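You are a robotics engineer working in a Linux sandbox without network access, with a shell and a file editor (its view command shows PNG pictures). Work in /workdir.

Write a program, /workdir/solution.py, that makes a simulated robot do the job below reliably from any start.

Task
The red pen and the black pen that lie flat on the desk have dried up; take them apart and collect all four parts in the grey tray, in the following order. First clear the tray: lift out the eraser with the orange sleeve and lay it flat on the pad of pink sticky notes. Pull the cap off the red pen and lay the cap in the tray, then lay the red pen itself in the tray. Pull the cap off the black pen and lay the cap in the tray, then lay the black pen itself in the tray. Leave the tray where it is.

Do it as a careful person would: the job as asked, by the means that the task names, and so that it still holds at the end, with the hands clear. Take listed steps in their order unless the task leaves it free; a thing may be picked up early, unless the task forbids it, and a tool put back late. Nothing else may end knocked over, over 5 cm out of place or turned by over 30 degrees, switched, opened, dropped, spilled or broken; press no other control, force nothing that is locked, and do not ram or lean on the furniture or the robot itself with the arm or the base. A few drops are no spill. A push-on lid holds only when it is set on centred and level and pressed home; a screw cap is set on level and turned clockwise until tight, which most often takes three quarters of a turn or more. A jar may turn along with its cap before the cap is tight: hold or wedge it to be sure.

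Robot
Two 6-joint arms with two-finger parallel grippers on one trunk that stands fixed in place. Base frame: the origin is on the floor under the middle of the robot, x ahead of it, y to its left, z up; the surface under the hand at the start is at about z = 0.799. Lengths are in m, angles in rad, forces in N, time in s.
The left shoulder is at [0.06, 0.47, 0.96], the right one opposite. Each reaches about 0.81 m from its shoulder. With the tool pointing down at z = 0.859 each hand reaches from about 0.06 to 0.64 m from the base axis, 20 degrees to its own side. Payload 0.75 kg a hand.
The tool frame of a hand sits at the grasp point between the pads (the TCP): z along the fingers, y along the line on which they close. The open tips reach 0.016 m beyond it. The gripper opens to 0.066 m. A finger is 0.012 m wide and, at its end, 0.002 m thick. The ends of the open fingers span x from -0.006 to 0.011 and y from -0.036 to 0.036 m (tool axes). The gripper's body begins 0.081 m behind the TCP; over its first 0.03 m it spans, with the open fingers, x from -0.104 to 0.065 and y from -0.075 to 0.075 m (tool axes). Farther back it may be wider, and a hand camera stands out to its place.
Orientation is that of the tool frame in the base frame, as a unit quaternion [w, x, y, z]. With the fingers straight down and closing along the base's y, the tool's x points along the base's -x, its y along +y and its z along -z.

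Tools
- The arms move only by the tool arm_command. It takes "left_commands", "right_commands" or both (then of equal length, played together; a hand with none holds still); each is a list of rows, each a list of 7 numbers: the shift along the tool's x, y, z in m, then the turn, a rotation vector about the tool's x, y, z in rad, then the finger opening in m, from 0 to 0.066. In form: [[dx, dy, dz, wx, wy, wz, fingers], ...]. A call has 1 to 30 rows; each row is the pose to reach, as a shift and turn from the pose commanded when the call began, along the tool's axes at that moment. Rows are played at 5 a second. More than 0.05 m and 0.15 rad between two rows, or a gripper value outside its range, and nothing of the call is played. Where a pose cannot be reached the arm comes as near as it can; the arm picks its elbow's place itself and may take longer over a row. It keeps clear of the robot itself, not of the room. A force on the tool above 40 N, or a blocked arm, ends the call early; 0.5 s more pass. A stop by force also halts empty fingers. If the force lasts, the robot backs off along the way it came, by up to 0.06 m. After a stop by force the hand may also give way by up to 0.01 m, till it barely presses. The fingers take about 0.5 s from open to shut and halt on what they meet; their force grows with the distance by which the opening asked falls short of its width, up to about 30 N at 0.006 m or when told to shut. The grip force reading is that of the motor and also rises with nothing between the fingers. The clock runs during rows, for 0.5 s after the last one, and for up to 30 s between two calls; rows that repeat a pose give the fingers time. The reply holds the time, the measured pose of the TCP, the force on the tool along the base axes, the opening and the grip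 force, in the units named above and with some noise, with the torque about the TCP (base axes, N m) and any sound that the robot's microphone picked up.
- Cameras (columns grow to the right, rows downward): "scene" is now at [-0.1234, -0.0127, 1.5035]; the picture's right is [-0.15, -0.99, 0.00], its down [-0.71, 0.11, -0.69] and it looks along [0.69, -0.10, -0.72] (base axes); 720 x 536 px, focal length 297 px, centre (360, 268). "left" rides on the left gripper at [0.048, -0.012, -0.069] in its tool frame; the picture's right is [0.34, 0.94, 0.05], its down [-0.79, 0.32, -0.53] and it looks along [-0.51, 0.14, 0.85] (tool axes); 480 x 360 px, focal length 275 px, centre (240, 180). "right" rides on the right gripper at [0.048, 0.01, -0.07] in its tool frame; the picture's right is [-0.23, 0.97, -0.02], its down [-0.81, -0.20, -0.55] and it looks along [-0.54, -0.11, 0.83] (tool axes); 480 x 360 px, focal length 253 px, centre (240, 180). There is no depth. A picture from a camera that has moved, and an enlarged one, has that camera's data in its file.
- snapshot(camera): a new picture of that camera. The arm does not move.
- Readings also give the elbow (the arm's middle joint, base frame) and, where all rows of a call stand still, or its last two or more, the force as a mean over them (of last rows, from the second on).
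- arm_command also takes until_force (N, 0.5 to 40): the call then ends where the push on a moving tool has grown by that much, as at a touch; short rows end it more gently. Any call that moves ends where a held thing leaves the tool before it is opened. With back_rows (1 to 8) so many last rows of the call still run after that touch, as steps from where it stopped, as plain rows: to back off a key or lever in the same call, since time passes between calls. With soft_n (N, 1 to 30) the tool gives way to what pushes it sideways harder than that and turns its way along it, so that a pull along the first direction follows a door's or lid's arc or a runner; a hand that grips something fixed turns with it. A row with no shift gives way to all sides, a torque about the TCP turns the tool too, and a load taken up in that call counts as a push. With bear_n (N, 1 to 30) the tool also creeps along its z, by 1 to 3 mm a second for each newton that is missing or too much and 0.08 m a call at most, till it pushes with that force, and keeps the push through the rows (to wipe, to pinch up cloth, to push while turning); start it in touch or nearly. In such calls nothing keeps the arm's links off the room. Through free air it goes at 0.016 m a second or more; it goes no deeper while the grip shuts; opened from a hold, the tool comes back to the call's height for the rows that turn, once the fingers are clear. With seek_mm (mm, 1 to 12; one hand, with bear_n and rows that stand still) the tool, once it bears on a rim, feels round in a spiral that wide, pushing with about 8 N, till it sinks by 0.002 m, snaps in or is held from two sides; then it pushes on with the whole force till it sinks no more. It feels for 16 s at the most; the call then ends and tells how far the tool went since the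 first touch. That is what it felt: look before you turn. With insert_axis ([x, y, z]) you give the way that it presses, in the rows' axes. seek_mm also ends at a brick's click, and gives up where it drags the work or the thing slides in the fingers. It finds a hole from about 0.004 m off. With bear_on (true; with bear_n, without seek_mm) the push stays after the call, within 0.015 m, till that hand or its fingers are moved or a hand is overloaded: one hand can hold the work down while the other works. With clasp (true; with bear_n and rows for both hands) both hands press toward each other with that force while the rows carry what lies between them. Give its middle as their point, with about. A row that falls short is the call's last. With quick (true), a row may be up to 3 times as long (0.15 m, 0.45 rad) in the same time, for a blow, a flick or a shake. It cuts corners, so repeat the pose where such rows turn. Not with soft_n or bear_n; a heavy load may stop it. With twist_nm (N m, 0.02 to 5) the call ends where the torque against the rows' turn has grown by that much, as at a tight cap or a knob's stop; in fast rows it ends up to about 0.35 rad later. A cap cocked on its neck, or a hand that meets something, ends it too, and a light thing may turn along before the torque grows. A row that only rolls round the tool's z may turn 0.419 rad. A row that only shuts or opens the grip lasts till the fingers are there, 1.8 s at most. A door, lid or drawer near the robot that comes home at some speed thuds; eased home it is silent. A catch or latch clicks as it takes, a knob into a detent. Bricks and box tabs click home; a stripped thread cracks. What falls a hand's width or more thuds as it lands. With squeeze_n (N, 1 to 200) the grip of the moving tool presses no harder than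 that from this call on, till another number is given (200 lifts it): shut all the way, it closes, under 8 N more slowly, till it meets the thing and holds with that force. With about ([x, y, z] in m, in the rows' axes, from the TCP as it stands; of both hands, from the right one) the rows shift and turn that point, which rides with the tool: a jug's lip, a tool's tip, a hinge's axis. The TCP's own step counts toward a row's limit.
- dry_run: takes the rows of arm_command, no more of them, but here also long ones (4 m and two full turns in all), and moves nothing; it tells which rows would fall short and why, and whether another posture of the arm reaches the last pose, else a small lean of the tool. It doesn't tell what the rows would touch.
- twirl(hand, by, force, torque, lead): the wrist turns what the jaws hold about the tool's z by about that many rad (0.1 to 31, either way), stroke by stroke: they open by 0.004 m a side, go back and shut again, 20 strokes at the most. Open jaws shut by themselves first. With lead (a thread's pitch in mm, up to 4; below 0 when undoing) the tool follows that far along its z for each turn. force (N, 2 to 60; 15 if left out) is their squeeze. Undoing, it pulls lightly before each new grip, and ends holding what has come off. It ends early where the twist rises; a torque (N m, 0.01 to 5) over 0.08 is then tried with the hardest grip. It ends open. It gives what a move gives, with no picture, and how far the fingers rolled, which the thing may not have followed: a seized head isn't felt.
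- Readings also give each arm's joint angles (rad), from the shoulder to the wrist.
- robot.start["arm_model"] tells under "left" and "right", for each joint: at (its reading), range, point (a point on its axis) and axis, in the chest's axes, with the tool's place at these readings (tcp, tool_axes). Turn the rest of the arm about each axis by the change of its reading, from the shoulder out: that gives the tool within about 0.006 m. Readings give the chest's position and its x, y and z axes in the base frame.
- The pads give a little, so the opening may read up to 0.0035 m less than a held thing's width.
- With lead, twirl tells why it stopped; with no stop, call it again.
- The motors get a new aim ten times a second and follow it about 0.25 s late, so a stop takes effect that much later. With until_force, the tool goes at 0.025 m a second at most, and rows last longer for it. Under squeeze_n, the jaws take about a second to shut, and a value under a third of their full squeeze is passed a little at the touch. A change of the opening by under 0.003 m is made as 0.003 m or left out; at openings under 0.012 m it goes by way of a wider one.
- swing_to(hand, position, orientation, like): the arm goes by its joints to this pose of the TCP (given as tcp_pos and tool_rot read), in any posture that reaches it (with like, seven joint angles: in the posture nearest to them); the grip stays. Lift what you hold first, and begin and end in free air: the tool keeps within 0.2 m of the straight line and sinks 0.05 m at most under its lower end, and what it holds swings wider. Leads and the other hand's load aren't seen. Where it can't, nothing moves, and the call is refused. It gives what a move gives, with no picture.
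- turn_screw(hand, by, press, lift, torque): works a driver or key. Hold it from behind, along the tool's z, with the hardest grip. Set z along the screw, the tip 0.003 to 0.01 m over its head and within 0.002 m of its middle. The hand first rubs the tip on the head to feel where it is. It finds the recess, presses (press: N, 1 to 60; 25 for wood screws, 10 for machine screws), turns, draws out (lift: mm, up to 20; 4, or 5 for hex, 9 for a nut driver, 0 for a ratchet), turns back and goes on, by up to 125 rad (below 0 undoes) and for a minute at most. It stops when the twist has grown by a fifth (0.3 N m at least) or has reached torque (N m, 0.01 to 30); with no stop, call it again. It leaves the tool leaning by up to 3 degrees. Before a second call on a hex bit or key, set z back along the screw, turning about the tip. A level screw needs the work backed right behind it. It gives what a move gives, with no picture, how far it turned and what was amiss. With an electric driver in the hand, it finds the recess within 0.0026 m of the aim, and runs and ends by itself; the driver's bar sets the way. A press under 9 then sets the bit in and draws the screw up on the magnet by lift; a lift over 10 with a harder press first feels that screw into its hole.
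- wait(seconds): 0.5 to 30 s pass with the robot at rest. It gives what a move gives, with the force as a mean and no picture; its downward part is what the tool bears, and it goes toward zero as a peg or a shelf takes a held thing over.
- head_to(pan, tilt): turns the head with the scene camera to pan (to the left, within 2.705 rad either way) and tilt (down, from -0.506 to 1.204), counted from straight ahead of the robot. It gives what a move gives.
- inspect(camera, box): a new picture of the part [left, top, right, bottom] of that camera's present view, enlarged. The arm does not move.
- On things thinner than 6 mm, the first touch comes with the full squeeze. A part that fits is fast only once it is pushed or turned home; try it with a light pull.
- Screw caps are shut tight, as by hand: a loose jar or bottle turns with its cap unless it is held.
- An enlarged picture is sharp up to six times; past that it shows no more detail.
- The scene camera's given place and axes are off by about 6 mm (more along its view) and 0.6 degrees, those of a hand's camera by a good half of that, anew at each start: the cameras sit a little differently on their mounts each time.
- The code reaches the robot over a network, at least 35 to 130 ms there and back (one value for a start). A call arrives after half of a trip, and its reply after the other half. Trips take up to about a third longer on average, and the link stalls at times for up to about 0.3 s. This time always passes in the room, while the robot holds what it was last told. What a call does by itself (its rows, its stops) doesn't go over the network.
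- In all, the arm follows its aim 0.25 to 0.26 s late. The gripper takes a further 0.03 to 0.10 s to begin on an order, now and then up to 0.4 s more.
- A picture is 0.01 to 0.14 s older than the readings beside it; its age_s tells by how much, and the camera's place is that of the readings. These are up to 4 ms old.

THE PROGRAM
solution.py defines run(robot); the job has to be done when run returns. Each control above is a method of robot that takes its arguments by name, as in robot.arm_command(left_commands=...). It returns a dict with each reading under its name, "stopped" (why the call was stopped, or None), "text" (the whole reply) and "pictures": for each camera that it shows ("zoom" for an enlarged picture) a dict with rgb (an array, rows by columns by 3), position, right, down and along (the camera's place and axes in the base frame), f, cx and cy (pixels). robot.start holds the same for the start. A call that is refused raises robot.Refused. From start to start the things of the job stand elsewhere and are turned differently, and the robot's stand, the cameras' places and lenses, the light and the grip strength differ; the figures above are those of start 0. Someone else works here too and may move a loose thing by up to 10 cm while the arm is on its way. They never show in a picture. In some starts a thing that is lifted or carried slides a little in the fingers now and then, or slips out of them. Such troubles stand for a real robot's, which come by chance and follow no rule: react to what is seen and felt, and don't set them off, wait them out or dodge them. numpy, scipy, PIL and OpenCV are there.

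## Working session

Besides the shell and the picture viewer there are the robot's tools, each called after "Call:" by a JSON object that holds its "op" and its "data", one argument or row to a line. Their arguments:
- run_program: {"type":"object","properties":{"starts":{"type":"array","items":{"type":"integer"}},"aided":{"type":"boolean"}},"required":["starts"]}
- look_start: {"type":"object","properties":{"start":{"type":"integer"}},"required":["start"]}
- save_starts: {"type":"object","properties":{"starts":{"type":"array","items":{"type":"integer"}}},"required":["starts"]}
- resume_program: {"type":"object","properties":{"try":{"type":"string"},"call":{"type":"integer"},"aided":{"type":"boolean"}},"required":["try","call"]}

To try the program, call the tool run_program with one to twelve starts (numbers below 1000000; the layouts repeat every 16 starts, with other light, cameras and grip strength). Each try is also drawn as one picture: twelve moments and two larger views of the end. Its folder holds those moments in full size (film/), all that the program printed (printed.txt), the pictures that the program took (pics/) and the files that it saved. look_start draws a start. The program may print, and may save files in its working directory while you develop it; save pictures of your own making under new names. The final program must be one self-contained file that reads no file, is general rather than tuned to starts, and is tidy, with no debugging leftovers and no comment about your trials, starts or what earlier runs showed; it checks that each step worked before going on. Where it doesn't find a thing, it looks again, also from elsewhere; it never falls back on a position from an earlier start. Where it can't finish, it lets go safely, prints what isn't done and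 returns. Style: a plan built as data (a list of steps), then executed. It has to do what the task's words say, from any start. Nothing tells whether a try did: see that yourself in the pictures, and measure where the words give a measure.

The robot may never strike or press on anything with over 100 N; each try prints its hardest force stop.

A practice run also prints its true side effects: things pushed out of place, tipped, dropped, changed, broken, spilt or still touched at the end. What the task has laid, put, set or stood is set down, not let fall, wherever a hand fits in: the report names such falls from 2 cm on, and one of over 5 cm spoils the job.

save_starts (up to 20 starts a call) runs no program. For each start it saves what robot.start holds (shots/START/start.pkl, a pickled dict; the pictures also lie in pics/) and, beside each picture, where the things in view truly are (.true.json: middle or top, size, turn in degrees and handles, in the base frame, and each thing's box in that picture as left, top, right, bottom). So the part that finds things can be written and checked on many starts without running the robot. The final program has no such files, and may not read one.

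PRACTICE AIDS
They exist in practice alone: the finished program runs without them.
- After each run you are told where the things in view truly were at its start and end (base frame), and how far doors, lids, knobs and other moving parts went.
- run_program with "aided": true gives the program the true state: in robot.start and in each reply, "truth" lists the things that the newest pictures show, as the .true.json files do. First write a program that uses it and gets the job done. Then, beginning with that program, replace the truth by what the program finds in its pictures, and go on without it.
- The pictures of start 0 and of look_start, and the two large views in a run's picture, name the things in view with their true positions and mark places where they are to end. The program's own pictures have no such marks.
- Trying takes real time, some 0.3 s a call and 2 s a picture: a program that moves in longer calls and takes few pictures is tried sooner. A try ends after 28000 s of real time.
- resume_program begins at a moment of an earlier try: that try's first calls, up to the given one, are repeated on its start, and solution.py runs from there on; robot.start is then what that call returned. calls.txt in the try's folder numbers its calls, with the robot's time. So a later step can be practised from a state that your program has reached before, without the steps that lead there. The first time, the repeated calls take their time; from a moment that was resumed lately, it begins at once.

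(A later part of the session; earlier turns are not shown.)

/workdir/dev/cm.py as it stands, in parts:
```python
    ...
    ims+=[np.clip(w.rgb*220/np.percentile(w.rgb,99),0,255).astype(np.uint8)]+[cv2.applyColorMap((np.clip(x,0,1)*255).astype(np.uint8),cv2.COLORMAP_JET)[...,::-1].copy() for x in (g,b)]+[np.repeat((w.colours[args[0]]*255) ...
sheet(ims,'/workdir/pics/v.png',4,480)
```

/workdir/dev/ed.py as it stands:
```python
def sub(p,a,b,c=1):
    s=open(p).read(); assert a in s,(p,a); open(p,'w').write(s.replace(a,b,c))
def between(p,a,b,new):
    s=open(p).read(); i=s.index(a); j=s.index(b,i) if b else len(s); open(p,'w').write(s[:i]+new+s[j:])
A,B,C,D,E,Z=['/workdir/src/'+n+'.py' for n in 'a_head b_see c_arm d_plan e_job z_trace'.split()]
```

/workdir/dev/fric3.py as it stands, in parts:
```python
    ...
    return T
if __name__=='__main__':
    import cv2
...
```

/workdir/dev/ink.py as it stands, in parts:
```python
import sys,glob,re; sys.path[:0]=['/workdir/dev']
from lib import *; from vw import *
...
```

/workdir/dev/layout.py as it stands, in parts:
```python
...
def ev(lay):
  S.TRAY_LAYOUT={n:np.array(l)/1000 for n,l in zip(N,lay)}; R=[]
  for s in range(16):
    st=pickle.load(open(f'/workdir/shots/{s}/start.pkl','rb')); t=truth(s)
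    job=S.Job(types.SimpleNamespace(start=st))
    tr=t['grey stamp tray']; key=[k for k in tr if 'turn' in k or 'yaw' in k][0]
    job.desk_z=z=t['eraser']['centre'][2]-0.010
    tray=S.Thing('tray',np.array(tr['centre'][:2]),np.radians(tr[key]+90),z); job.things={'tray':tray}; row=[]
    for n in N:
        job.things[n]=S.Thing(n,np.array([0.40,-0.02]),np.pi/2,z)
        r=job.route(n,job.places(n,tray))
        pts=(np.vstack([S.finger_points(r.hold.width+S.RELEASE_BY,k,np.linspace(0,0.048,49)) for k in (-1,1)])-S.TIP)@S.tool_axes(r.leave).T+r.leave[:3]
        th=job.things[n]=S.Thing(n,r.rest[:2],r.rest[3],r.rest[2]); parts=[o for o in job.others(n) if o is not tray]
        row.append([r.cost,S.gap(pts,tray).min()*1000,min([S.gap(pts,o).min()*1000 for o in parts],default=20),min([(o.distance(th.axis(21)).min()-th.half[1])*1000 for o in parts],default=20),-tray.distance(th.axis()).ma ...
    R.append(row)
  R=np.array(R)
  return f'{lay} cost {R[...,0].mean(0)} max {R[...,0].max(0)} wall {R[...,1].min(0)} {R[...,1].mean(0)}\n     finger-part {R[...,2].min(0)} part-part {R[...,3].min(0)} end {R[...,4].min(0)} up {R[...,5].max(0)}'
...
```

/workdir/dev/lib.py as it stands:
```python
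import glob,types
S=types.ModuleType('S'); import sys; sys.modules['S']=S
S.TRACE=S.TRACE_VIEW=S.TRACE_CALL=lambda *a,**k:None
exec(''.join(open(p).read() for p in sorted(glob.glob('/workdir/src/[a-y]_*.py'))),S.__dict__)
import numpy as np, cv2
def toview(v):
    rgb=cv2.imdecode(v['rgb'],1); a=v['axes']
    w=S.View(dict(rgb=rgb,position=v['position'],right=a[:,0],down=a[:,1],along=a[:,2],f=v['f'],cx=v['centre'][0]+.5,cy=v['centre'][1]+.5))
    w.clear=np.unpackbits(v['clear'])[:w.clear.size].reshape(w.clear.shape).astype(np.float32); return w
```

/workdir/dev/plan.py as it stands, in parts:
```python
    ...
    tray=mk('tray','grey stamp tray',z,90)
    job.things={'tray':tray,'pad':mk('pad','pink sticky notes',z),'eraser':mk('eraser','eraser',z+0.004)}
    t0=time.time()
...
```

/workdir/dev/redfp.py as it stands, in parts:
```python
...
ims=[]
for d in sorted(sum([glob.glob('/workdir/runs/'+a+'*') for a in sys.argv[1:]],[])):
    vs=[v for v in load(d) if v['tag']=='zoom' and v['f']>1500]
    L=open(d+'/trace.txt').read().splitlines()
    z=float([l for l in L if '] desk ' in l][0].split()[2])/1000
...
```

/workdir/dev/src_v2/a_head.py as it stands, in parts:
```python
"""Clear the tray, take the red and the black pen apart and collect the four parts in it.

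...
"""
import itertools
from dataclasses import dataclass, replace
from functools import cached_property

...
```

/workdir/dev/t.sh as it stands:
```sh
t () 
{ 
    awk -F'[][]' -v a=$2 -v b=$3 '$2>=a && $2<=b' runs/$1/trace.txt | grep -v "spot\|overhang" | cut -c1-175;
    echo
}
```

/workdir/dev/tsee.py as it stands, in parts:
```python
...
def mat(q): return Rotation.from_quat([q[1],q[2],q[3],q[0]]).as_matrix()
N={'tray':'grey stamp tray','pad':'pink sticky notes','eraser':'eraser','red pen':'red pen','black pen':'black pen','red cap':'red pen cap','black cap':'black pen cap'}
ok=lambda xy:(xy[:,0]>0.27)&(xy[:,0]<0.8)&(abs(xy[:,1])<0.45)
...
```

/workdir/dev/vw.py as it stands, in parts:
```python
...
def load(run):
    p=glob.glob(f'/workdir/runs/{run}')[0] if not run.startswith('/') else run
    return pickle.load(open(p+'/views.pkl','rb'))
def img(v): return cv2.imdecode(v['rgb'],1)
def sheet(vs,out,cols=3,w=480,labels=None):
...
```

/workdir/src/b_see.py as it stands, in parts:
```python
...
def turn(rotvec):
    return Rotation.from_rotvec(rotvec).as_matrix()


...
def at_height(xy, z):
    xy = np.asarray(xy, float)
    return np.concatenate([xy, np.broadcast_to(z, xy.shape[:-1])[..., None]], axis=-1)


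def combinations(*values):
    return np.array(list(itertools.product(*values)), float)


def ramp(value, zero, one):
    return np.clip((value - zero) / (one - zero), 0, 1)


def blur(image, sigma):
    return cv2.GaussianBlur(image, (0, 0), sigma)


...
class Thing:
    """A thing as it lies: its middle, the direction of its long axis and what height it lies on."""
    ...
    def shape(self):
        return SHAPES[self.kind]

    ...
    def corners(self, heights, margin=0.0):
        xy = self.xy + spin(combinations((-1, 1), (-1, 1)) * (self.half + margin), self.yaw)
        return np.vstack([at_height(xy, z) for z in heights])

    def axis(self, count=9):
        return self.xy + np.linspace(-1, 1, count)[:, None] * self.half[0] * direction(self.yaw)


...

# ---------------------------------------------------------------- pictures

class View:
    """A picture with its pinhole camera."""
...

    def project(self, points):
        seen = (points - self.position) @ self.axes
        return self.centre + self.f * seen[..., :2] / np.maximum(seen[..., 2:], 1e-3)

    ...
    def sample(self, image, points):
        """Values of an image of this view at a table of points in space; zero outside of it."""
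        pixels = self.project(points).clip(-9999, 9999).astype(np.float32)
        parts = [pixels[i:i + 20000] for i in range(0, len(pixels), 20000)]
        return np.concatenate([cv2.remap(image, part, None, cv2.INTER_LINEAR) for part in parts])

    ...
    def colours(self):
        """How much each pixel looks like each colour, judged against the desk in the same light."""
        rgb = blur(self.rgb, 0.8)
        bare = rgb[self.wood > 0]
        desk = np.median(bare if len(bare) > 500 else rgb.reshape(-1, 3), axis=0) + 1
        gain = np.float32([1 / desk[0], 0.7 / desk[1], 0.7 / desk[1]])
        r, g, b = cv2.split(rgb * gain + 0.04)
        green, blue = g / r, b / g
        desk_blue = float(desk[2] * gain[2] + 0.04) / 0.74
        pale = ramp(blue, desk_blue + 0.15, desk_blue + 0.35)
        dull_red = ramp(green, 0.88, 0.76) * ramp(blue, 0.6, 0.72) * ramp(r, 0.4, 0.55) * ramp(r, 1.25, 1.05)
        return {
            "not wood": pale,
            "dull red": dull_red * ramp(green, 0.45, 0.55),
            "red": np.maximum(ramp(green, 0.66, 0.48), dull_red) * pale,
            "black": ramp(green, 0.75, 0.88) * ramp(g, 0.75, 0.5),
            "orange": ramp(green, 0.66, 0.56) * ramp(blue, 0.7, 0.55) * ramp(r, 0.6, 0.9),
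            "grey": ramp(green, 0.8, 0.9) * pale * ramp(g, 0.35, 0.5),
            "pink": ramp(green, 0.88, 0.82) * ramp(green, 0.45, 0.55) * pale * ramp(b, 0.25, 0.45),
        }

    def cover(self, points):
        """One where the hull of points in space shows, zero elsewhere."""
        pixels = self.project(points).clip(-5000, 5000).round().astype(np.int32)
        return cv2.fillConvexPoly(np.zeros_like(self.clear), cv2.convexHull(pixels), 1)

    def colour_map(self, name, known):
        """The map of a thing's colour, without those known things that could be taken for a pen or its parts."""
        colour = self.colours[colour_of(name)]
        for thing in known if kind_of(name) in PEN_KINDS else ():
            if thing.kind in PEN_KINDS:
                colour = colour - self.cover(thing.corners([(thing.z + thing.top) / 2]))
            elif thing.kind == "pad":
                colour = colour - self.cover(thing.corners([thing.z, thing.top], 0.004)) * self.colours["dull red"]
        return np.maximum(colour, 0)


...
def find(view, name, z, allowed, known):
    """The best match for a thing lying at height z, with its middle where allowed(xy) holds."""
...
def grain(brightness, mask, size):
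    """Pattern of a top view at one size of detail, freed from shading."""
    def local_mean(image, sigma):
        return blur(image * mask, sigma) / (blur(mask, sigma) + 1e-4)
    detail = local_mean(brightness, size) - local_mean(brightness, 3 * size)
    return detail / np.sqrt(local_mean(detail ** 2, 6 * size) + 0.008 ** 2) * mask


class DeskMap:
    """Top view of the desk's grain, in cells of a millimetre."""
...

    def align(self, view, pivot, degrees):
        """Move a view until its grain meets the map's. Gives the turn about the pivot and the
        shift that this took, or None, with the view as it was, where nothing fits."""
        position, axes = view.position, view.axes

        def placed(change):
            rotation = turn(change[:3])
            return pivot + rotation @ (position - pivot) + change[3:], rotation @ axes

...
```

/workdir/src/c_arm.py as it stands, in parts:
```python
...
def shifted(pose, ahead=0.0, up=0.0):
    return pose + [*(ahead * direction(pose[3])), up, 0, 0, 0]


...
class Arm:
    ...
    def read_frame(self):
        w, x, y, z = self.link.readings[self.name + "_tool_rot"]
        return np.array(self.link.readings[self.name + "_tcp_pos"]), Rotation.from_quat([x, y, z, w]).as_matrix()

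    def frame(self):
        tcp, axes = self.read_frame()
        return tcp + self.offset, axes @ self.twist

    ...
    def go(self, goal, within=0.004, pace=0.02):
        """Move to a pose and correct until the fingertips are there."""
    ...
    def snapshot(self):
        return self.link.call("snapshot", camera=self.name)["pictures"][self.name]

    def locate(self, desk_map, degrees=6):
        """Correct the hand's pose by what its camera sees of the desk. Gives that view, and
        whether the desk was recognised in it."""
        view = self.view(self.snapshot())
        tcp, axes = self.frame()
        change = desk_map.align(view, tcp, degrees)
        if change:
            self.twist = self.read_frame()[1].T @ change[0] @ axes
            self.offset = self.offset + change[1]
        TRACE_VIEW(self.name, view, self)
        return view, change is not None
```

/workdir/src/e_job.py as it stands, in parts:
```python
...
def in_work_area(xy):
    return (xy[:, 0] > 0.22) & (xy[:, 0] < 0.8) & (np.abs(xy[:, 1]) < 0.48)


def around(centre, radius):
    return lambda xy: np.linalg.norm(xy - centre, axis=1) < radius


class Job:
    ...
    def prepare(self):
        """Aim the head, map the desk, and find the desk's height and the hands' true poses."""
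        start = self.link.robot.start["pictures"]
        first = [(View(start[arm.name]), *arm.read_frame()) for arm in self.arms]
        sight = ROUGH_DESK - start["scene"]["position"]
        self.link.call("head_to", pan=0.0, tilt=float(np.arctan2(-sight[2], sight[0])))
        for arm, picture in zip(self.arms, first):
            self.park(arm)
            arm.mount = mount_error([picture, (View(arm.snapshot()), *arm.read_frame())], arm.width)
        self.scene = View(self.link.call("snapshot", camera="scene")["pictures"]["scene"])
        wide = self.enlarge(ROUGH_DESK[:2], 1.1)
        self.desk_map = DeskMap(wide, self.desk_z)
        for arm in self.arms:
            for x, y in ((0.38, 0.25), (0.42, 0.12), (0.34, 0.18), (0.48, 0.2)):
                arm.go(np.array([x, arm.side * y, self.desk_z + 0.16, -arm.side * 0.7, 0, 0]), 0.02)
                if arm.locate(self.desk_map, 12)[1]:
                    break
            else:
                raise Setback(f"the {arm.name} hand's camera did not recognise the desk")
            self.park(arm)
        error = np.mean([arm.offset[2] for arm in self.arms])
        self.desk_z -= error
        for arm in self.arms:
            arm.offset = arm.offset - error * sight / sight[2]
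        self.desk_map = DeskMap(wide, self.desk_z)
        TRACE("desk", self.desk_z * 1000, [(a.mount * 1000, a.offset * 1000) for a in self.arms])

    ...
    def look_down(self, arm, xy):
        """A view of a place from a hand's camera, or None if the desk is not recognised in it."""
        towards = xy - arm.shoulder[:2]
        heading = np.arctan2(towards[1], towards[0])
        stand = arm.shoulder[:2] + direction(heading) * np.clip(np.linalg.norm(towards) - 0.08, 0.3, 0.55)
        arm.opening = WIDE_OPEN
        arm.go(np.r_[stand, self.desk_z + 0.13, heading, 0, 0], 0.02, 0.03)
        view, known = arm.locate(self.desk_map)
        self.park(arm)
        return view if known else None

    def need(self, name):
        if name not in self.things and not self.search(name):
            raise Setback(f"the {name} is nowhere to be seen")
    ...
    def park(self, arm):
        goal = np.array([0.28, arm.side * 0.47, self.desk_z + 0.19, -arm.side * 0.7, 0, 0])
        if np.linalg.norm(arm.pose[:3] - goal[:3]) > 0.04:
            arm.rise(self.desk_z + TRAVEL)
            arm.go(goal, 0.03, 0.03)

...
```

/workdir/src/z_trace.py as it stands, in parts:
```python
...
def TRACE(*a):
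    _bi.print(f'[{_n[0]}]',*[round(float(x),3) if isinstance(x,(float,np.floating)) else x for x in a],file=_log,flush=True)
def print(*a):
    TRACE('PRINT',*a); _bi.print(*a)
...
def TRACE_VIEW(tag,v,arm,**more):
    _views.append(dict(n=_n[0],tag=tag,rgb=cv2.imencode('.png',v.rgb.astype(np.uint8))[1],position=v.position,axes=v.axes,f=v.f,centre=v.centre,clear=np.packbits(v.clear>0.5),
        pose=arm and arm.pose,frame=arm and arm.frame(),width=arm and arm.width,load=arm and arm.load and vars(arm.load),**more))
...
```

```bash
cd /workdir && cat > dev/hues.py <<'EOF'
import sys,json,pickle,glob; sys.path[:0]=['/workdir/dev']; sys.argv=['x']
from lib import *
from ink import parts
np.set_printoptions(precision=2,suppress=True,linewidth=200)
R={}
for s in range(100):
    st=pickle.load(open(f'/workdir/shots/{s}/start.pkl','rb')); w=S.View(st['pictures']['scene'])
    T={t['name']:t for t in json.load(open(f'/workdir/shots/{s}/pics/000_scene.true.json'))['things']}
    m=np.zeros_like(w.clear); m[170:330,230:490]=1; w.clear=m
    desk=np.median(w.rgb[w.wood>0],axis=0)+1; gain=np.float32([1/desk[0],.7/desk[1],.7/desk[1]])
    r,g,b=cv2.split(S.blur(w.rgb,0.5)*gain+0.04); F=np.dstack([r,g/r,b/g])
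    R.setdefault('desk',{})[s]=np.array([desk[0],desk[1]/desk[0],desk[2]/desk[1]])
    def px(n):
        l,t,rr,bb=T[n]['box']; return F[t-3:bb+3,l-3:rr+3].reshape(-1,3)
    try:
        p=px('red pen cap'); R.setdefault('cap',{})[s]=p[np.argsort(p[:,1])[:10]].mean(0)
    except KeyError: pass
    try:
        p=px('eraser'); R.setdefault('sleeve',{})[s]=p[np.argsort(p[:,1])[:25]].mean(0)
    except KeyError: pass
    for n,k in (('pink sticky notes','pad'),('grey stamp tray','tray')):
        try:
            p=px(n); p=p[(p[:,2]>0.55)&(p[:,0]>0.7)]
            if len(p)>50: R.setdefault(k,{})[s]=np.median(p,0)
        except KeyError: pass
for k,d in R.items():
    ss=np.array(list(d)); a=np.array(list(d.values())); print(k,len(a))
    for j,n in enumerate(('r','green','blue')):
        o=np.argsort(a[:,j]); print('  ',n,'med %.2f'%np.median(a[:,j]),'low',' '.join(f'{ss[i]}:{a[i,j]:.2f}' for i in o[:6]),'| high',' '.join(f'{ss[i]}:{a[i,j]:.2f}' for i in o[-6:]))
im=np.full((600,600,3),255,np.uint8)
for k,c in (('cap',(0,0,255)),('sleeve',(0,140,255)),('pad',(255,0,255)),('tray',(90,90,90))):
    for v in R[k].values(): cv2.circle(im,(int(v[1]*400),int(600-v[2]*400)),3,c,-1)
for i in range(0,15,2): cv2.putText(im,f'{i/10}',(i*40,595),0,.4,(0,0,0)); cv2.putText(im,f'{i/10}',(0,600-i*40),0,.4,(0,0,0))
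cv2.imwrite('/workdir/pics/v.png',im)
EOF
sleep 3; python3 dev/hues.py
```

```text
desk 100
   r med 94.00 low 9:71.00 11:72.00 32:72.00 72:73.00 2:75.00 53:76.00 | high 48:119.00 15:122.00 96:122.00 61:124.00 45:127.00 26:130.00
   green med 0.70 low 73:0.59 82:0.60 57:0.60 8:0.61 51:0.61 85:0.62 | high 84:0.78 79:0.78 63:0.78 49:0.78 33:0.78 38:0.81
   blue med 0.18 low 57:0.04 6:0.05 11:0.06 34:0.06 44:0.06 50:0.06 | high 95:0.29 59:0.29 22:0.30 99:0.33 15:0.33 96:0.35
cap 96
   r med 0.86 low 95:0.59 98:0.62 44:0.62 27:0.63 30:0.64 61:0.64 | high 77:1.06 53:1.07 74:1.10 25:1.11 17:1.23 76:1.26
   green med 0.31 low 97:0.15 13:0.19 88:0.22 71:0.23 98:0.23 66:0.23 | high 78:0.37 80:0.37 64:0.38 17:0.39 96:0.40 48:0.40
   blue med 0.47 low 50:0.23 18:0.26 55:0.26 49:0.28 6:0.29 57:0.30 | high 17:0.75 62:0.75 25:0.76 59:0.82 76:0.82 64:0.84
sleeve 100
   r med 1.38 low 3:0.94 20:1.03 97:1.07 52:1.08 51:1.10 47:1.10 | high 44:1.62 75:1.64 25:1.69 79:1.73 53:1.76 17:1.77
   green med 0.52 low 6:0.45 75:0.46 13:0.46 84:0.47 23:0.47 69:0.47 | high 18:0.56 92:0.56 51:0.56 77:0.56 40:0.57 9:0.59
   blue med 0.28 low 54:0.14 18:0.17 87:0.17 3:0.17 39:0.18 22:0.19 | high 53:0.43 77:0.43 28:0.44 62:0.47 30:0.48 76:0.50
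pad 100
   r med 1.71 low 41:1.25 48:1.38 20:1.43 35:1.45 88:1.47 51:1.47 | high 77:1.98 76:2.01 32:2.03 9:2.04 53:2.06 21:2.10
   green med 0.73 low 69:0.68 4:0.69 6:0.69 84:0.69 58:0.70 39:0.70 | high 15:0.78 96:0.78 73:0.78 42:0.79 48:0.79 97:0.79
   blue med 0.94 low 50:0.80 34:0.82 18:0.83 49:0.84 72:0.85 67:0.85 | high 48:1.04 76:1.04 24:1.06 58:1.07 90:1.07 75:1.08Traceback (most recent call last):
  File "/workdir/dev/hues.py", line 32, in <module>
    for v in R[k].values(): cv2.circle(im,(int(v[1]*400),int(600-v[2]*400)),3,c,-1)
             ~^^^
KeyError: 'tray'
```

View /workdir/pics/v.png

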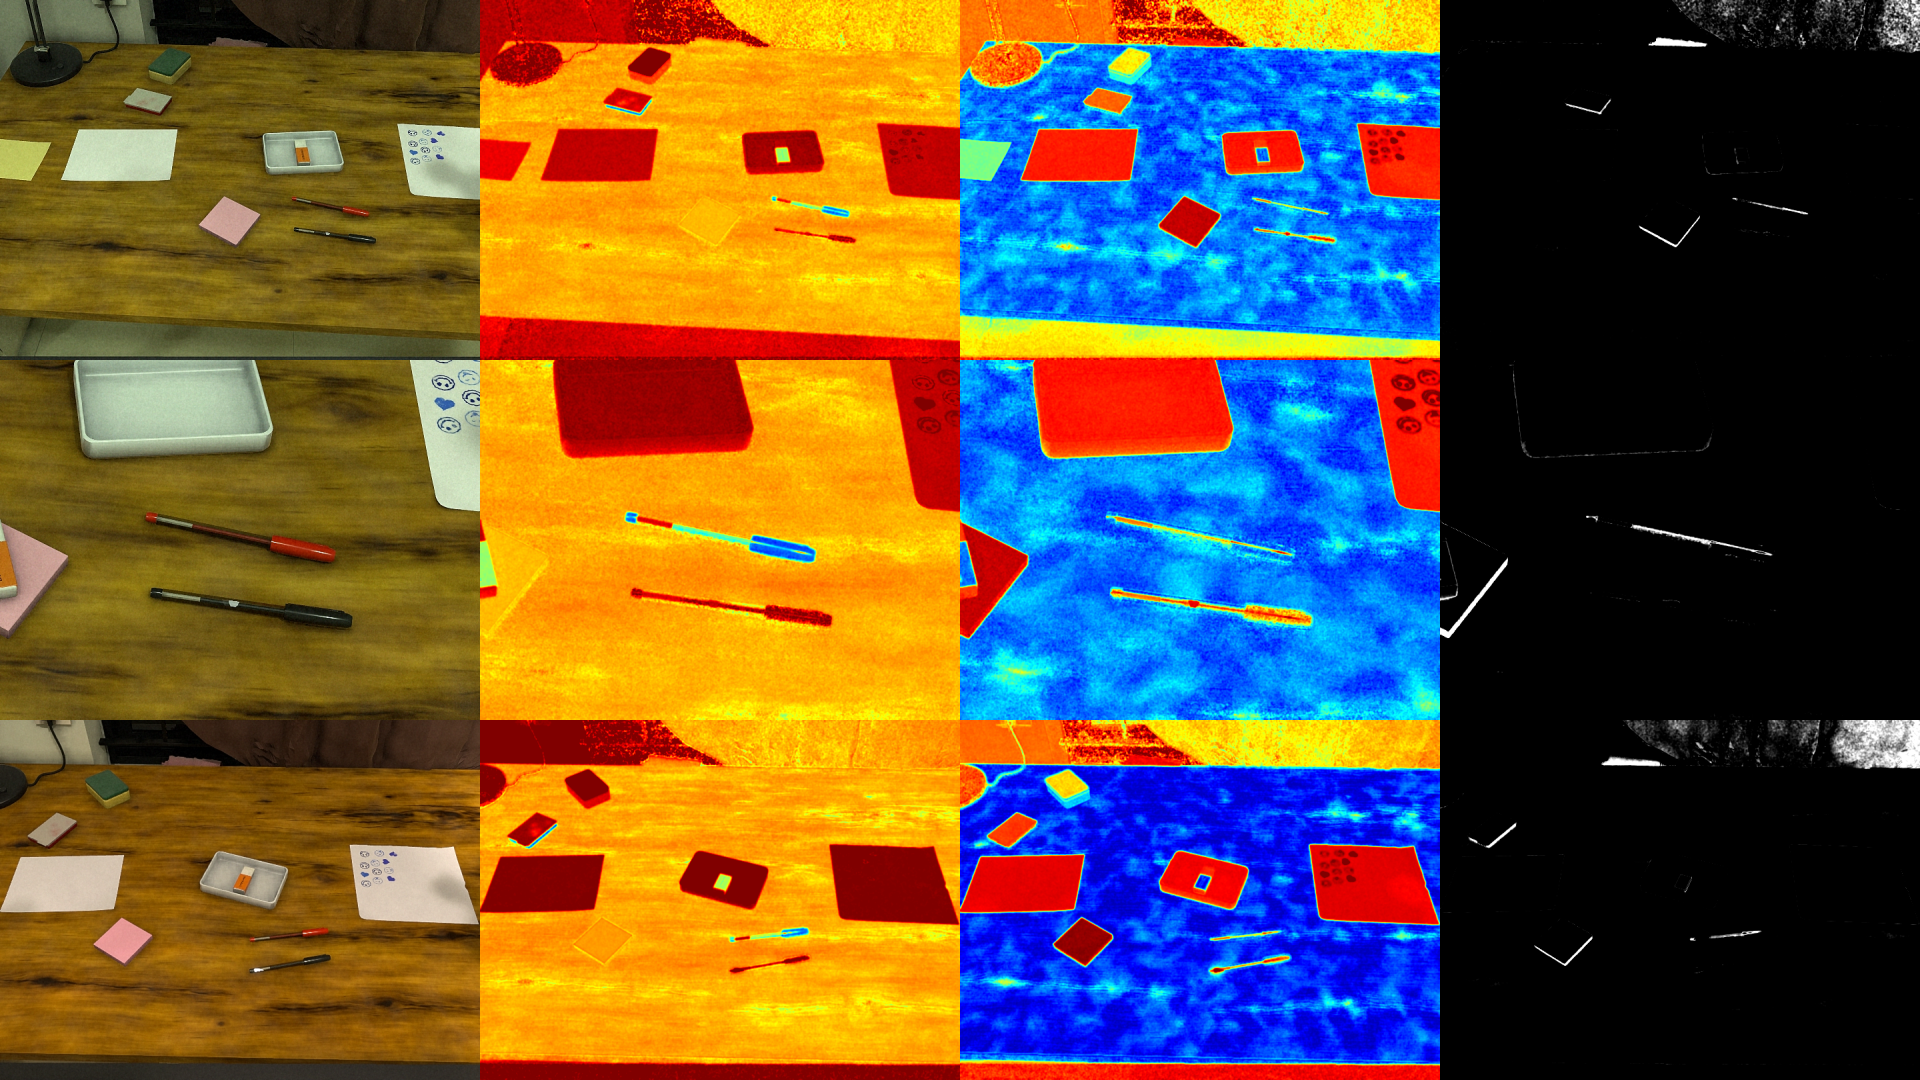

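```bash
cd /workdir && PYTHONPATH=dev python3 - <<'EOF'
from ed import *
sub(B,'"red": np.maximum(ramp(green, 0.66, 0.48), dull_red) * pale,','"red": np.maximum(ramp(green, 0.63, 0.48), dull_red),')
sub(B,'"orange": ramp(green, 0.66, 0.56) * ramp(blue, 0.7, 0.55) * ramp(r, 0.6, 0.9),','"orange": ramp(green, 0.68, 0.6) * ramp(green, 0.32, 0.4) * ramp(blue, 0.7, 0.55) * ramp(r, 0.6, 0.9),')
sub(B,'''            elif thing.kind == "pad":
''','''            elif thing.kind == "eraser":
                colour = colour - self.cover(thing.corners([thing.z, thing.top], 0.002))
            elif thing.kind == "pad":
''')
EOF
cat > dev/margins.py <<'EOF'
import sys,glob,re,os; sys.path[:0]=['/workdir/dev']
from lib import *; from vw import *
from multiprocessing import Pool
def one(d):
    if not os.path.exists(d+'/views.pkl'): return ''
    vs=[v for v in load(d) if v['tag']=='zoom']
    L=open(d+'/trace.txt').read().splitlines()
    try: z=float([l for l in L if '] desk ' in l][0].split()[2])/1000
    except: return ''
    w=toview(vs[1]); known=[]; out=[]
    for name in ('tray','pad','eraser','red pen','black pen'):
        zz=z+0.004*(name=='eraser')
        t=S.find(w,name,zz,S.in_work_area,known)
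        f=S.find(w,name,zz,lambda xy:S.in_work_area(xy)&(np.linalg.norm(xy-t.xy,axis=1)>0.11),known)
        c=0
        for v in vs[2:7]:
            u=toview(v); p=u.project(np.r_[t.xy,z])
            if v['f']>1500 and 200<p[0]<520 and 140<p[1]<400:
                k=S.find(u,name,zz,S.around(t.xy,0.05),known); c=k.score if k else 0; break
        known.append(t); out.append(f"{name[:5]} {t.score:.2f}/{c:.2f} f{f.score if f else 0:.2f}")
    return d[-11:]+' '+' | '.join(out)
if __name__=='__main__':
    with Pool(8) as P: print('\n'.join(filter(None,P.map(one,sorted(sum([glob.glob('/workdir/runs/'+a+'*') for a in sys.argv[1:]],[]))))))
EOF
python3 dev/margins.py 016 019 020
```

```text
016_start10 tray 0.95/1.00 f0.49 | pad 1.00/1.00 f0.25 | erase 0.99/1.00 f0.43 | red p 0.71/0.93 f0.45 | black 0.74/0.76 f0.30
016_start11 tray 0.97/1.00 f0.50 | pad 0.99/1.00 f0.20 | erase 0.98/1.00 f0.31 | red p 0.72/0.88 f0.42 | black 0.72/0.80 f0.28
016_start12 tray 0.95/1.00 f0.49 | pad 1.00/1.00 f0.24 | erase 0.99/1.00 f0.32 | red p 0.67/0.80 f0.46 | black 0.65/0.72 f0.44
016_start13 tray 0.97/1.00 f0.49 | pad 0.99/1.00 f0.18 | erase 1.00/1.00 f0.31 | red p 0.73/0.94 f0.45 | black 0.68/0.76 f0.31
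016_start14 tray 0.97/1.00 f0.49 | pad 0.93/1.00 f0.17 | erase 0.97/1.00 f0.26 | red p 0.68/0.81 f0.25 | black 0.49/0.62 f0.41
016_start15 tray 0.94/1.00 f0.49 | pad 1.00/1.00 f0.29 | erase 0.97/1.00 f0.34 | red p 0.73/0.82 f0.46 | black 0.39/0.64 f0.21
/016_start3 tray 0.91/0.90 f0.49 | pad 0.99/1.00 f0.28 | erase 0.98/1.00 f0.45 | red p 0.78/0.98 f0.46 | black 0.49/0.57 f0.15
/016_start9 tray 0.97/1.00 f0.50 | pad 0.99/1.00 f0.24 | erase 0.98/1.00 f0.39 | red p 0.63/0.88 f0.48 | black 0.60/0.79 f0.28
019_start17 tray 0.97/1.00 f0.49 | pad 0.99/1.00 f0.33 | erase 0.96/1.00 f0.57 | red p 0.77/0.93 f0.43 | black 0.65/0.69 f0.16
019_start26 tray 0.94/1.00 f0.50 | pad 1.00/1.00 f0.25 | erase 0.99/1.00 f0.39 | red p 0.66/0.90 f0.40 | black 0.82/0.83 f0.07
019_start28 tray 0.98/1.00 f0.50 | pad 0.99/1.00 f0.27 | erase 0.98/1.00 f0.31 | red p 0.72/0.84 f0.42 | black 0.69/0.81 f0.46
019_start30 tray 0.96/1.00 f0.50 | pad 0.97/1.00 f0.21 | erase 0.98/1.00 f0.21 | red p 0.73/0.79 f0.21 | black 0.59/0.66 f0.39
019_start31 tray 0.93/1.00 f0.48 | pad 1.00/1.00 f0.31 | erase 0.97/1.00 f0.34 | red p 0.63/0.88 f0.46 | black 0.51/0.71 f0.32
019_start33 tray 0.94/0.99 f0.48 | pad 0.99/1.00 f0.28 | erase 0.97/1.00 f0.58 | red p 0.77/0.98 f0.43 | black 0.73/0.60 f0.16
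020_start32 tray 0.91/0.98 f0.48 | pad 0.99/1.00 f0.24 | erase 0.97/1.00 f0.37 | red p 0.71/0.91 f0.48 | black 0.60/0.70 f0.24
020_start36 tray 0.95/1.00 f0.49 | pad 0.99/1.00 f0.00 | erase 1.00/1.00 f0.30 | red p 0.76/0.84 f0.46 | black 0.55/0.76 f0.31
020_start38 tray 0.90/0.93 f0.49 | pad 0.98/1.00 f0.23 | erase 0.95/1.00 f0.45 | red p 0.76/0.97 f0.38 | black 0.71/0.84 f0.29
020_start41 tray 0.95/0.98 f0.48 | pad 0.99/1.00 f0.30 | erase 0.95/1.00 f0.46 | red p 0.72/0.95 f0.41 | black 0.54/0.64 f0.13
020_start46 tray 0.89/0.93 f0.46 | pad 0.91/0.99 f0.34 | erase 0.96/1.00 f0.31 | red p 0.69/0.87 f0.35 | black 0.45/0.63 f0.47
020_start50 tray 0.98/1.00 f0.50 | pad 0.99/1.00 f0.21 | erase 0.97/1.00 f0.43 | red p 0.66/0.84 f0.46 | black 0.46/0.75 f0.15
020_start55 tray 0.98/1.00 f0.49 | pad 0.98/1.00 f0.27 | erase 0.96/1.00 f0.38 | red p 0.60/0.82 f0.41 | black 0.69/0.74 f0.13
020_start56 tray 0.95/1.00 f0.49 | pad 0.99/0.98 f0.20 | erase 0.98/1.00 f0.35 | red p 0.66/0.89 f0.43 | black 0.74/0.84 f0.15
```

```bash
cd /workdir && source dev/t.sh; t 020_start46 18 31 | sed 's/\[[-0-9. ]*\] err/err/' ; t 020_start50 177 190| sed 's/\[[-0-9. ]*\] err/err/'
```

```text
[18]   move left [605.7 108.3 867.8] err [ -7.5   1.4 -21.4] [-0.2  1.3 -1. ] [-15.3, 15.5, 2.2] [-9.4  7.7] 0.039
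[19]   move left [605.7 108.3 867.8] err [ 0.  -1.2 -3.3] [0.2 0.2 0.2] [-1.2, 0.2, -7.9] [ 9.3 11.3] 0.039
[20] align 0.61 [-1.3 -3.8 -2.2] [ -9.9 -22.8   1.5]
[20] still there? eraser 1.0 1.0
[21]   move left [653.9 121.8 856.4] err [-0.6 -0.4  1.8] [-0.1 -0.5  0.2] [-24.9, 16.5, 1.0] [-10.1   4.7] 0.039
[22]   move left [663.5 124.5 822.8] err [-0.2 -0.5  0.8] [ 0.2 -0.1 -0.4] [-25.3, 17.0, 2.3] [-9.6  3.5] 0.039
[23] still there? eraser 0.349 0.991
[24]   move left [663.3 124.1 819.6] err [-0.6  0.7 -2.5] [-0.1  0.5 -0.2] [-25.2, 17.8, 1.6] [-8.   5.1] 0.039
[25]   move left [662.8 124.8 813. ] err [ 0.2 -0.  -1.1] [-0.1 -0.1 -0. ] [-10.0, 6.8, 4.2] [-10.5  -3.9] 0.039
[26]   move left [663.  124.7 807.9] err [-0.9  0.7 -0.4] [-0.1  0.4 -0.1] [-6.9, 3.6, 4.8] [-11.1  -6.1] 0.039
[27]   move left [662.1 125.4 805.5] err [ 0.6 -0.5  1.8] [-0.1 -0.2  0.2] [4.1, -4.0, 5.8] [-12.  -11.8] 0.039
[28]   move left [662.7 125.  807. ] err [0.4 0.1 0.9] [ 0.2 -0.1 -0. ] [8.8, -8.0, 1.8] [-4.9 -7.5] 0.039
[29] grasped Hold(name='eraser', along=-0.003, skew=-0.13962634015954636, lean=0.7330382858376184, width=0.020633870967741934) 0.0 23.0 1.551 [-0.   0.4  2.2]
[30] PRINT Trying to lay the eraser on the pad: the fingers did not close on the eraser
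[31]   move left [663.  125.5 867.8] err [ 1.7 -1.5 -3.2] [-0.1  0.1 -0.2] [-1.1, 1.2, -7.7] [ 9.8 11.2] 0.028

[177]   move right [352.1 -21.3 873.8] err [ 0.5  1.6 -3.4] [ 0.2  0.3 -0.1] [-1.2, 0.5, -8.0] [ 7.2 10.1] 0.025
[178] align 0.71 [-0.2 -0.5  0.1] [ 0.8  2.2 -0.8]
[178] still there? red barrel 0.523 0.71
[179]   move right [353.   -1.3 822.8] err [-0.6 -2.4  1.3] [ 0.2 -0.  -0.2] [-8.3, -11.1, 3.6] [-9.1  7.3] 0.025
[180] still there? red barrel 0.158 0.82
[181]   move right [352.4  -3.7 820. ] err [0.8 2.3 3.2] [-0.2 -0.5  0.8] [3.2, 1.9, 4.8] [ -8.3 -10.4] 0.025
[182]   move right [353.2  -1.4 819.2] err [-0.9 -0.6 -1.2] [-0.3  0.3 -0.2] [3.3, 1.5, 5.5] [ -9.3 -11.1] 0.025
[183]   move right [352.3  -2.  814. ] err [-0.3  0.7  0.2] [0.  0.1 0.1] [2.3, 1.9, 6.4] [-10.5 -11.9] 0.025
[184]   move right [352.   -1.2 810.2] err [0.  0.2 1. ] [ 0.1 -0.  -0. ] [3.3, 2.1, 4.9] [ -8.5 -10.8] 0.025
[185]   move right [352.   -1.  807.2] err [-0.2 -0.2 -0.8] [0. 0. 0.] [1.9, 1.3, 5.5] [ -9.5 -10. ] 0.025
[186]   move right [351.8  -1.2 804.4] err [ 0.1 -0.1  0.6] [0. 0. 0.] [1.7, 1.6, 6.0] [-10.1 -10.7] 0.025
[187]   move right [351.9  -1.3 803. ] err [0.2 0.5 2. ] [ 0.1 -0.1  0.3] [1.4, 0.3, 7.7] [-12.3 -11.6] 0.025
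[188] grasped Hold(name='red barrel', along=0.0, skew=3.141592653589793, lean=0.6457718232379019, width=0.008) 0.0 25.3 -0.781 [-0.2  0.9  1.9]
[189] PRINT Trying to lay the red barrel in the tray: the fingers did not close on the red barrel
[190]   move right [352.5  -0.8 873.8] err [ 0.6  1.1 -0.1] [ 0.5 -0.1  0.1] [0.9, 1.1, -8.2] [8.1 9.2] 0.015
```

```bash
cd /workdir && grep "spot eraser\|spot tray" runs/020_start46/trace.txt | head -7; grep "spot red barrel" runs/020_start50/trace.txt | head -5; cat > dev/chk.py <<'EOF'
import sys; sys.path[:0]=['/workdir/dev']
from lib import *; from vw import *
ims=[];lab=[]
for a in sys.argv[1:]:
    run,ns=a.split(':')
    for n in ns.split(','):
        c=[v for v in load(run) if v['n']==int(n)]; v=([v for v in c if v['tag']=='check'] or c)[0]; w=toview(v)
        im=np.clip(w.rgb*220/np.percentile(w.rgb,99),0,255).astype(np.uint8)
        if 'thing' in v:
            th=S.Thing(**v['thing'])
            for p in w.project(S.at_height(th.axis(15),th.z+th.shape.height/2)): cv2.circle(im,tuple(p.clip(-999,999).astype(int)),2,(0,255,255),-1)
        ims.append(im); lab.append(f'{run[-7:]} {n}')
sheet(ims,'/workdir/pics/v.png',4,400,lab)
EOF
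python3 dev/chk.py 020_start46:20,23 020_start50:178,180
```

```text
[14]    spot tray (array([669.2, 125.4]), 113, 0.98, 0.89)
[15]    spot tray (array([668.7, 125.3]), 113, 0.97, 0.92)
[16]    spot eraser (array([665.9, 125.6]), 21, 0.89, 0.95)
[16]    spot eraser (array([666.2, 125.7]), 24, 0.94, 1.0)
[34]    spot tray (array([668.8, 125.5]), -67, 0.98, 0.92)
[35]    spot eraser (array([666.3, 131.2]), 26, 0.94, 1.0)
[71]    spot tray (array([669.3, 125.8]), -67, 0.97, 0.95)
[154]    spot red barrel (array([353.5,  -1.4]), -93, 1.0, 0.52)
[154]    spot red barrel (array([354. ,  -0.8]), -93, 1.0, 0.61)
[154]    spot red barrel (array([353.5,  -1.4]), -93, 1.0, 0.52)
[174]    spot red barrel (array([353. ,  -1.3]), -92, 1.0, 0.49)
[174]    spot red barrel (array([354. ,  -0.9]), -93, 1.01, 0.61)
```

View /workdir/pics/v.png

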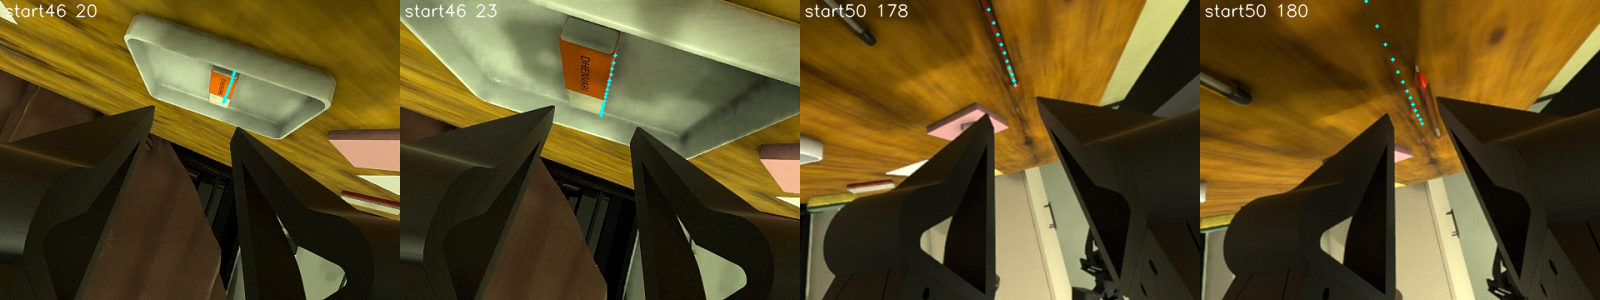

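```bash
cd /workdir && grep "align" runs/020_start46/trace.txt | head -9; cat > dev/multi.py <<'EOF'
import sys,glob,re; sys.path[:0]=['/workdir/dev']
from lib import *; from vw import *
from multiprocessing import Pool
np.set_printoptions(precision=1,suppress=True,linewidth=200)
def one(d):
    L=open(d+'/trace.txt').read().splitlines(); vs=load(d); out=[]
    z=float([l for l in L if '] desk ' in l][0].split()[2])/1000; M=S.DeskMap(toview(vs[0]),z)
    for v in vs[3:]:
        if v['tag'] in('left','right'):
            res=[]
            for dy in (0,-0.024,-0.012,0.012,0.024):
                w=toview(v); w.position=w.position+[0,dy,0]; t=[]
                S.TRACE=lambda *a:t.append(a)
                M.align(w,v['frame'][0]+[0,dy,0],6)
                res.append((t[0][1],t[0][3]+[0,dy*1000,0]) if t[0][0]=='align' else (0,np.zeros(3)+99))
            sp=max(np.linalg.norm(r[1]) for r in res)
            out.append((sp,d[-11:],v['n'],' '.join(f'{r[0]:.2f}{r[1]}' for r in res)))
    return out
if __name__=='__main__':
    with Pool(8) as P: R=sum(P.map(one,sorted(sum([glob.glob('/workdir/runs/'+a+'*') for a in sys.argv[1:]],[]))),[])
    R.sort(key=lambda r:-r[0]); print(len(R),np.percentile([r[0] for r in R],[10,50,75,90]))
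    for r in R[:16]: print('%.0f'%r[0],*r[1:])
EOF
nproc; time OMP_NUM_THREADS=1 OPENBLAS_NUM_THREADS=1 python3 dev/multi.py 020 019
```

```text
[9] align 0.92 [ 2.  -2.8 -1.6] [ 0.5 -6.6  0.3]
[12] align 0.9 [ 1.  -1.2  0.4] [-6.8  3.7  0.2]
[20] align 0.61 [-1.3 -3.8 -2.2] [ -9.9 -22.8   1.5]
[39] align 0.77 [-1.4  0.4 -1.6] [ 0.1 10.6  3.7]
[56] align 0.73 [-0.   0.6 -0.5] [ 4.2 -4.1  0.7]
[76] align 0.37 [-1.5  3.9  0.6] [  2.6  19.4 -14.5]
[76] align failed
[78] align 0.84 [ 5.3 -1.8  2.4] [ -3.6  13.2 -13.6]
[92] align 0.71 [-1.3 -1.1 -0.4] [-0.4 -3.9 -0.1]
2
230 [0.1 0.3 0.5 1.1]
54 019_start30 347 0.27[ -5.2  21.7 -15.5] 0.24[ -3.2 -10.4 -20.4] 0.22[-11.    6.9 -14.2] 0.24[  5.8  35.9 -22. ] 0.19[ 31.6  39.1 -18.8]
45 020_start46 76 0.72[ -6.   13.4 -13.8] 0.19[ -3.4 -43.3  11.2] 0.34[  2.5  22.3 -15.2] 0.29[10.1 19.4 -6.1] 0.33[  1.4  24.  -19.6]
38 020_start46 56 0.73[-0.  -0.4  0.1] 0.71[-0.1 -0.3  0.2] 0.72[-0.2 -0.5  0.3] 0.73[-0.  -0.1  0. ] 0.19[-24.4  29.2   5.9]
31 019_start30 65 0.19[10.   0.4 -7.3] 0.17[ -0.5 -30.5   5.4] 0.21[ 10.7 -25.9  -5.3] 0.32[ 8.7 23.3 -4.3] 0.42[ 3.3 19.3 -6.1]
29 019_start30 20 0.22[  7.2  10.6 -20.8] 0.44[ -3.6 -21.7  -7.9] 0.21[  5.7  11.2 -22.9] 0.23[  7.7  11.3 -21.7] 0.25[  9.4  12.7 -23.9]
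16 020_start56 255 0.75[ 0.  -0.2  0.1] 0.74[-0.2 -0.   0.1] 0.74[-0.1  0.   0. ] 0.75[-0.   0.2  0.1] 0.37[ 4.8 14.5  4.7]
14 019_start30 43 0.74[-0.1 -0.4  0.2] 0.74[-0.  -0.2  0.1] 0.74[ 0.1 -0.4  0. ] 0.74[-0.1 -0.1  0.1] 0.38[-7.5  9.6  7.5]
13 020_start46 323 0.82[-7.7  4.1  9.9] 0.77[-7.2  3.5  9.1] 0.73[-7.2  3.8  9.2] 0.82[-7.8  4.3 10. ] 0.49[-0.3  8.1  6. ]
12 020_start56 184 0.77[-0.1  0.1  0.1] 0.78[-0.1 -0.   0.1] 0.78[-0.1 -0.   0.1] 0.78[-0.   0.3  0.1] 0.45[ 2.4 11.7 -0.8]
11 020_start41 433 0.52[ 0.2  5.7 -2.8] 0.43[ 0.2 -2.7 -1. ] 0.38[-1.9 -5.8 -1.3] 0.62[ 1.8  7.7 -7.6] 0.54[ 0.5  7.8 -4. ]
7 020_start50 284 0.67[-0.1 -0.1  0.2] 0.65[0.  0.1 0.2] 0.66[0.  0.2 0. ] 0.66[0.1 0.2 0. ] 0.44[-6.   3.4 -0.5]
7 020_start46 20 0.62[-0.2  0.4  0.3] 0.57[ 2.2 -5.3 -3.9] 0.58[ 1.3 -5.8 -1.8] 0.61[ 0.2 -1.1 -0.2] 0.62[-0.3  0.7  0.6]
6 020_start46 252 0.80[ 0.  -0.2  0. ] 0.79[ 0.  -0.1  0.1] 0.80[-0.   0.1 -0. ] 0.79[ 0.1 -0.2 -0.1] 0.48[ 3.5  5.1 -0.4]
6 019_start26 288 0.77[-0.   0.1 -0. ] 0.65[-0.9 -5.4  1.2] 0.72[ 0.1  0.4 -0.1] 0.77[ 0.   0.2 -0. ] 0.77[-0.   0.2 -0. ]
5 019_start26 145 0.77[ 0.  -0.2 -0.1] 0.66[ 1.3 -3.8 -3. ] 0.66[ 1.2 -4.1 -2.8] 0.79[ 0.  -0.2 -0.1] 0.77[ 0.  -0.1 -0. ]
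5 019_start28 166 0.68[ 0.  -0.5  0. ] 0.68[ 0.  -0.3 -0.1] 0.67[-0.  -0.1 -0.1] 0.57[ 0.9  4.  -2.6] 0.57[ 0.9  2.6 -2.7]
real	5m36.900s
user	10m58.283s
sys	0m1.634s
```

```bash
cd /workdir && grep "^\[323\] align" runs/020_start46/trace.txt; PYTHONPATH=dev python3 - <<'EOF'
from ed import *
between(B,'    def align(self, view','','''    def fit(self, view, pivot, guesses):
        """From the best of these guesses, the change (turn about the pivot, shift) that makes a
        view's grain meet the map's, coarse to fine. Gives their likeness and the change."""
        def expected(change):
            other = view.moved(pivot, change)
            world = rays @ other.axes.T
            hits = other.position[:2] + world[:, :2] * (self.z - other.position[2]) / np.minimum(world[:, 2:], -1e-4)
            return map_coordinates(self.grain[size], ((hits - self.CORNER) / self.CELL).T, order=1)

        def likeness(change):
            other = expected(change)
            return seen @ other / np.sqrt((seen @ seen) * (other @ other) + 1e-6)

        def slopes(change):
            return np.column_stack([(expected(change + step) - expected(change - step)) / (2 * step.sum())
                                    for step in np.diag(unit / 5)])

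        def refined(change):
            return least_squares(lambda c: expected(c) - seen, change, slopes, x_scale=unit,
                                 loss="soft_l1", f_scale=0.7, max_nfev=20).x

        unit = np.array([0.01] * 3 + [0.002] * 3)
        best = np.mean(guesses, axis=0)
        for size in self.DETAIL:
            patch = self.patch(view.moved(pivot, best), size, 1500 if len(guesses) > 1 else 5000)
            if patch is None:
                return 0.0, best
            rays, seen = patch
            best = max(map(refined, sorted(guesses, key=likeness)[-5:]), key=likeness)
            if np.linalg.norm(best[:3]) > 0.22 or np.linalg.norm(best[3:]) > 0.045:
                return 0.0, best
            guesses = [best]
        return likeness(best), best

    def align(self, view, pivot, degrees):
        """The change that puts a view in its true place, or None where nothing fits."""
        turns = combinations(*[np.radians(np.arange(-degrees, degrees + 1, 2))] * 3, [0], [0], [0])
        fits = []
        for shift in [np.zeros(3), *np.eye(3)[::-1], *-np.eye(3)[::-1]]:
            likeness, change = self.fit(view, pivot, turns + np.r_[0, 0, 0, 0.014 * shift])
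            if likeness > 0.3:
                fits += [(likeness, change), self.fit(view, pivot, [change])]
                if fits[-1][0] > 0.7:
                    break
        likeness, change = max(fits, key=lambda fit: fit[0], default=(0.0, None))
        TRACE("align", round(likeness, 2), fits and np.degrees(change[:3]), fits and change[3:] * 1000, len(fits))
        return change if likeness > 0.45 else None


''')
sub(B,'''    def project(self, points):''','''    def moved(self, pivot, change):
        """The same picture, its camera turned about a pivot and shifted."""
        other, rotation = copy(self), turn(change[:3])
        other.position, other.axes = pivot + rotation @ (self.position - pivot) + change[3:], rotation @ self.axes
        return other

    def project(self, points):''')
sub(A,'import itertools\n','import itertools\nfrom copy import copy\n')
between(C,'    def locate(self','','''    def locate(self, desk_map, degrees=6):
        """Correct the hand's pose by what its camera sees of the desk. Gives that view, or None
        if the desk was not recognised in it."""
        view = self.view(self.snapshot())
        tcp, axes = self.frame()
        change = desk_map.align(view, tcp, degrees)
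        TRACE_VIEW(self.name, view, self, raw=True)
        if change is None:
            return None
        self.twist = self.read_frame()[1].T @ turn(change[:3]) @ axes
        self.offset = self.offset + change[3:]
        return view.moved(tcp, change)


''')
sub(E,'if arm.locate(self.desk_map, 12)[1]:','if arm.locate(self.desk_map, 12):')
sub(E,'''        view, known = arm.locate(self.desk_map)
        self.park(arm)
        return view if known else None
''','''        view = arm.locate(self.desk_map)
        self.park(arm)
        return view
''')
sub(E,'''        view, known = arm.locate(self.desk_map)
        if not known:
            arm.go(shifted(arm.pose, -0.04, 0.015), 0.01)
            view, known = arm.locate(self.desk_map, 8)
        if not known:
''','''        view = arm.locate(self.desk_map)
        if not view:
            arm.go(shifted(arm.pose, -0.04, 0.015), 0.01)
            view = arm.locate(self.desk_map, 8)
        if not view:
''')
EOF
cat > dev/al.py <<'EOF'
import sys,glob,re,time; sys.path[:0]=['/workdir/dev']
from lib import *; from vw import *
np.set_printoptions(precision=1,suppress=True,linewidth=200)
ims=[]
for a in sys.argv[1:]:
    run,ns=a.split(':'); d='/workdir/runs/'+run
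    L=open(d+'/trace.txt').read().splitlines(); vs=load(d)
    z=float([l for l in L if '] desk ' in l][0].split()[2])/1000; M=S.DeskMap(toview(vs[0]),z)
    for n in ns.split(','):
        v=[v for v in vs if v['n']==int(n) and v['tag'] in('left','right')][0]; w=toview(v); t=time.time()
        S.TRACE=lambda *x:print(run,n,*x,'%.1fs'%(time.time()-t))
        c=M.align(w,v['frame'][0],6)
        if c is not None: w=w.moved(v['frame'][0],c)
        m=((w.position[:2]+0.08*w.axes[:2,2]-M.CORNER)/M.CELL).astype(int); win=tuple(slice(k-130,k+130) for k in m)
        P=M.points[win]; mask=(w.sample(w.wood,P)>0.99)*(np.sum((P-w.position)**2,-1)/(w.position[2]-z)/w.f<0.004)*M.bare[win]
        g=S.grain(w.sample(S.blur(w.brightness,1.0),P),mask.astype(np.float32),2.5)
        ims+=[np.repeat(np.clip(128+60*x,0,255).astype(np.uint8)[::-1,::-1,None],3,2) for x in (g,M.grain[2.5][win]*(0.3+0.7*mask))]
while len(ims)%6: ims.append(ims[0]*0)
cv2.imwrite('/workdir/pics/v.png',np.vstack([np.hstack(ims[i:i+6]) for i in range(0,len(ims),6)]))
EOF
python3 dev/al.py 020_start46:20,39,76,323 020_start41:433 019_start30:20,65,347
```

```text
[323] align 0.56 [-4.6 -3.3 -2.3] [  6.4 -10.4  -2.2]
020_start46 20 align 0.62 [-0.3  0.2 -0.4] [-0.6  1.8  0.9] 14 7.0s
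020_start46 39 align 0.78 [-0.  -0.1 -0.1] [-0.   0.  -0.2] 2 0.8s
020_start46 76 align 0.77 [ 5.2 -1.8  2.2] [ -6.1  13.1 -13.7] 2 0.9s
020_start46 323 align 0.82 [3.4 0.6 2.1] [-7.7  4.1  9.9] 2 0.9s
020_start41 433 align 0.72 [ 2.8 -4.7  1.7] [-2.9  5.6 -4.6] 14 7.1s
019_start30 20 align 0.74 [-2.8 -3.4 -4.8] [-12.3 -12.5   3.2] 2 2.4s
019_start30 65 align 0.78 [ 5.2 -1.6  2.4] [ -7.8  12.3 -12.5] 4 4.0s
019_start30 347 align 0.66 [-1.8 -5.7 -1.4] [ -3.1 -10.   13.3] 4 5.0s
```

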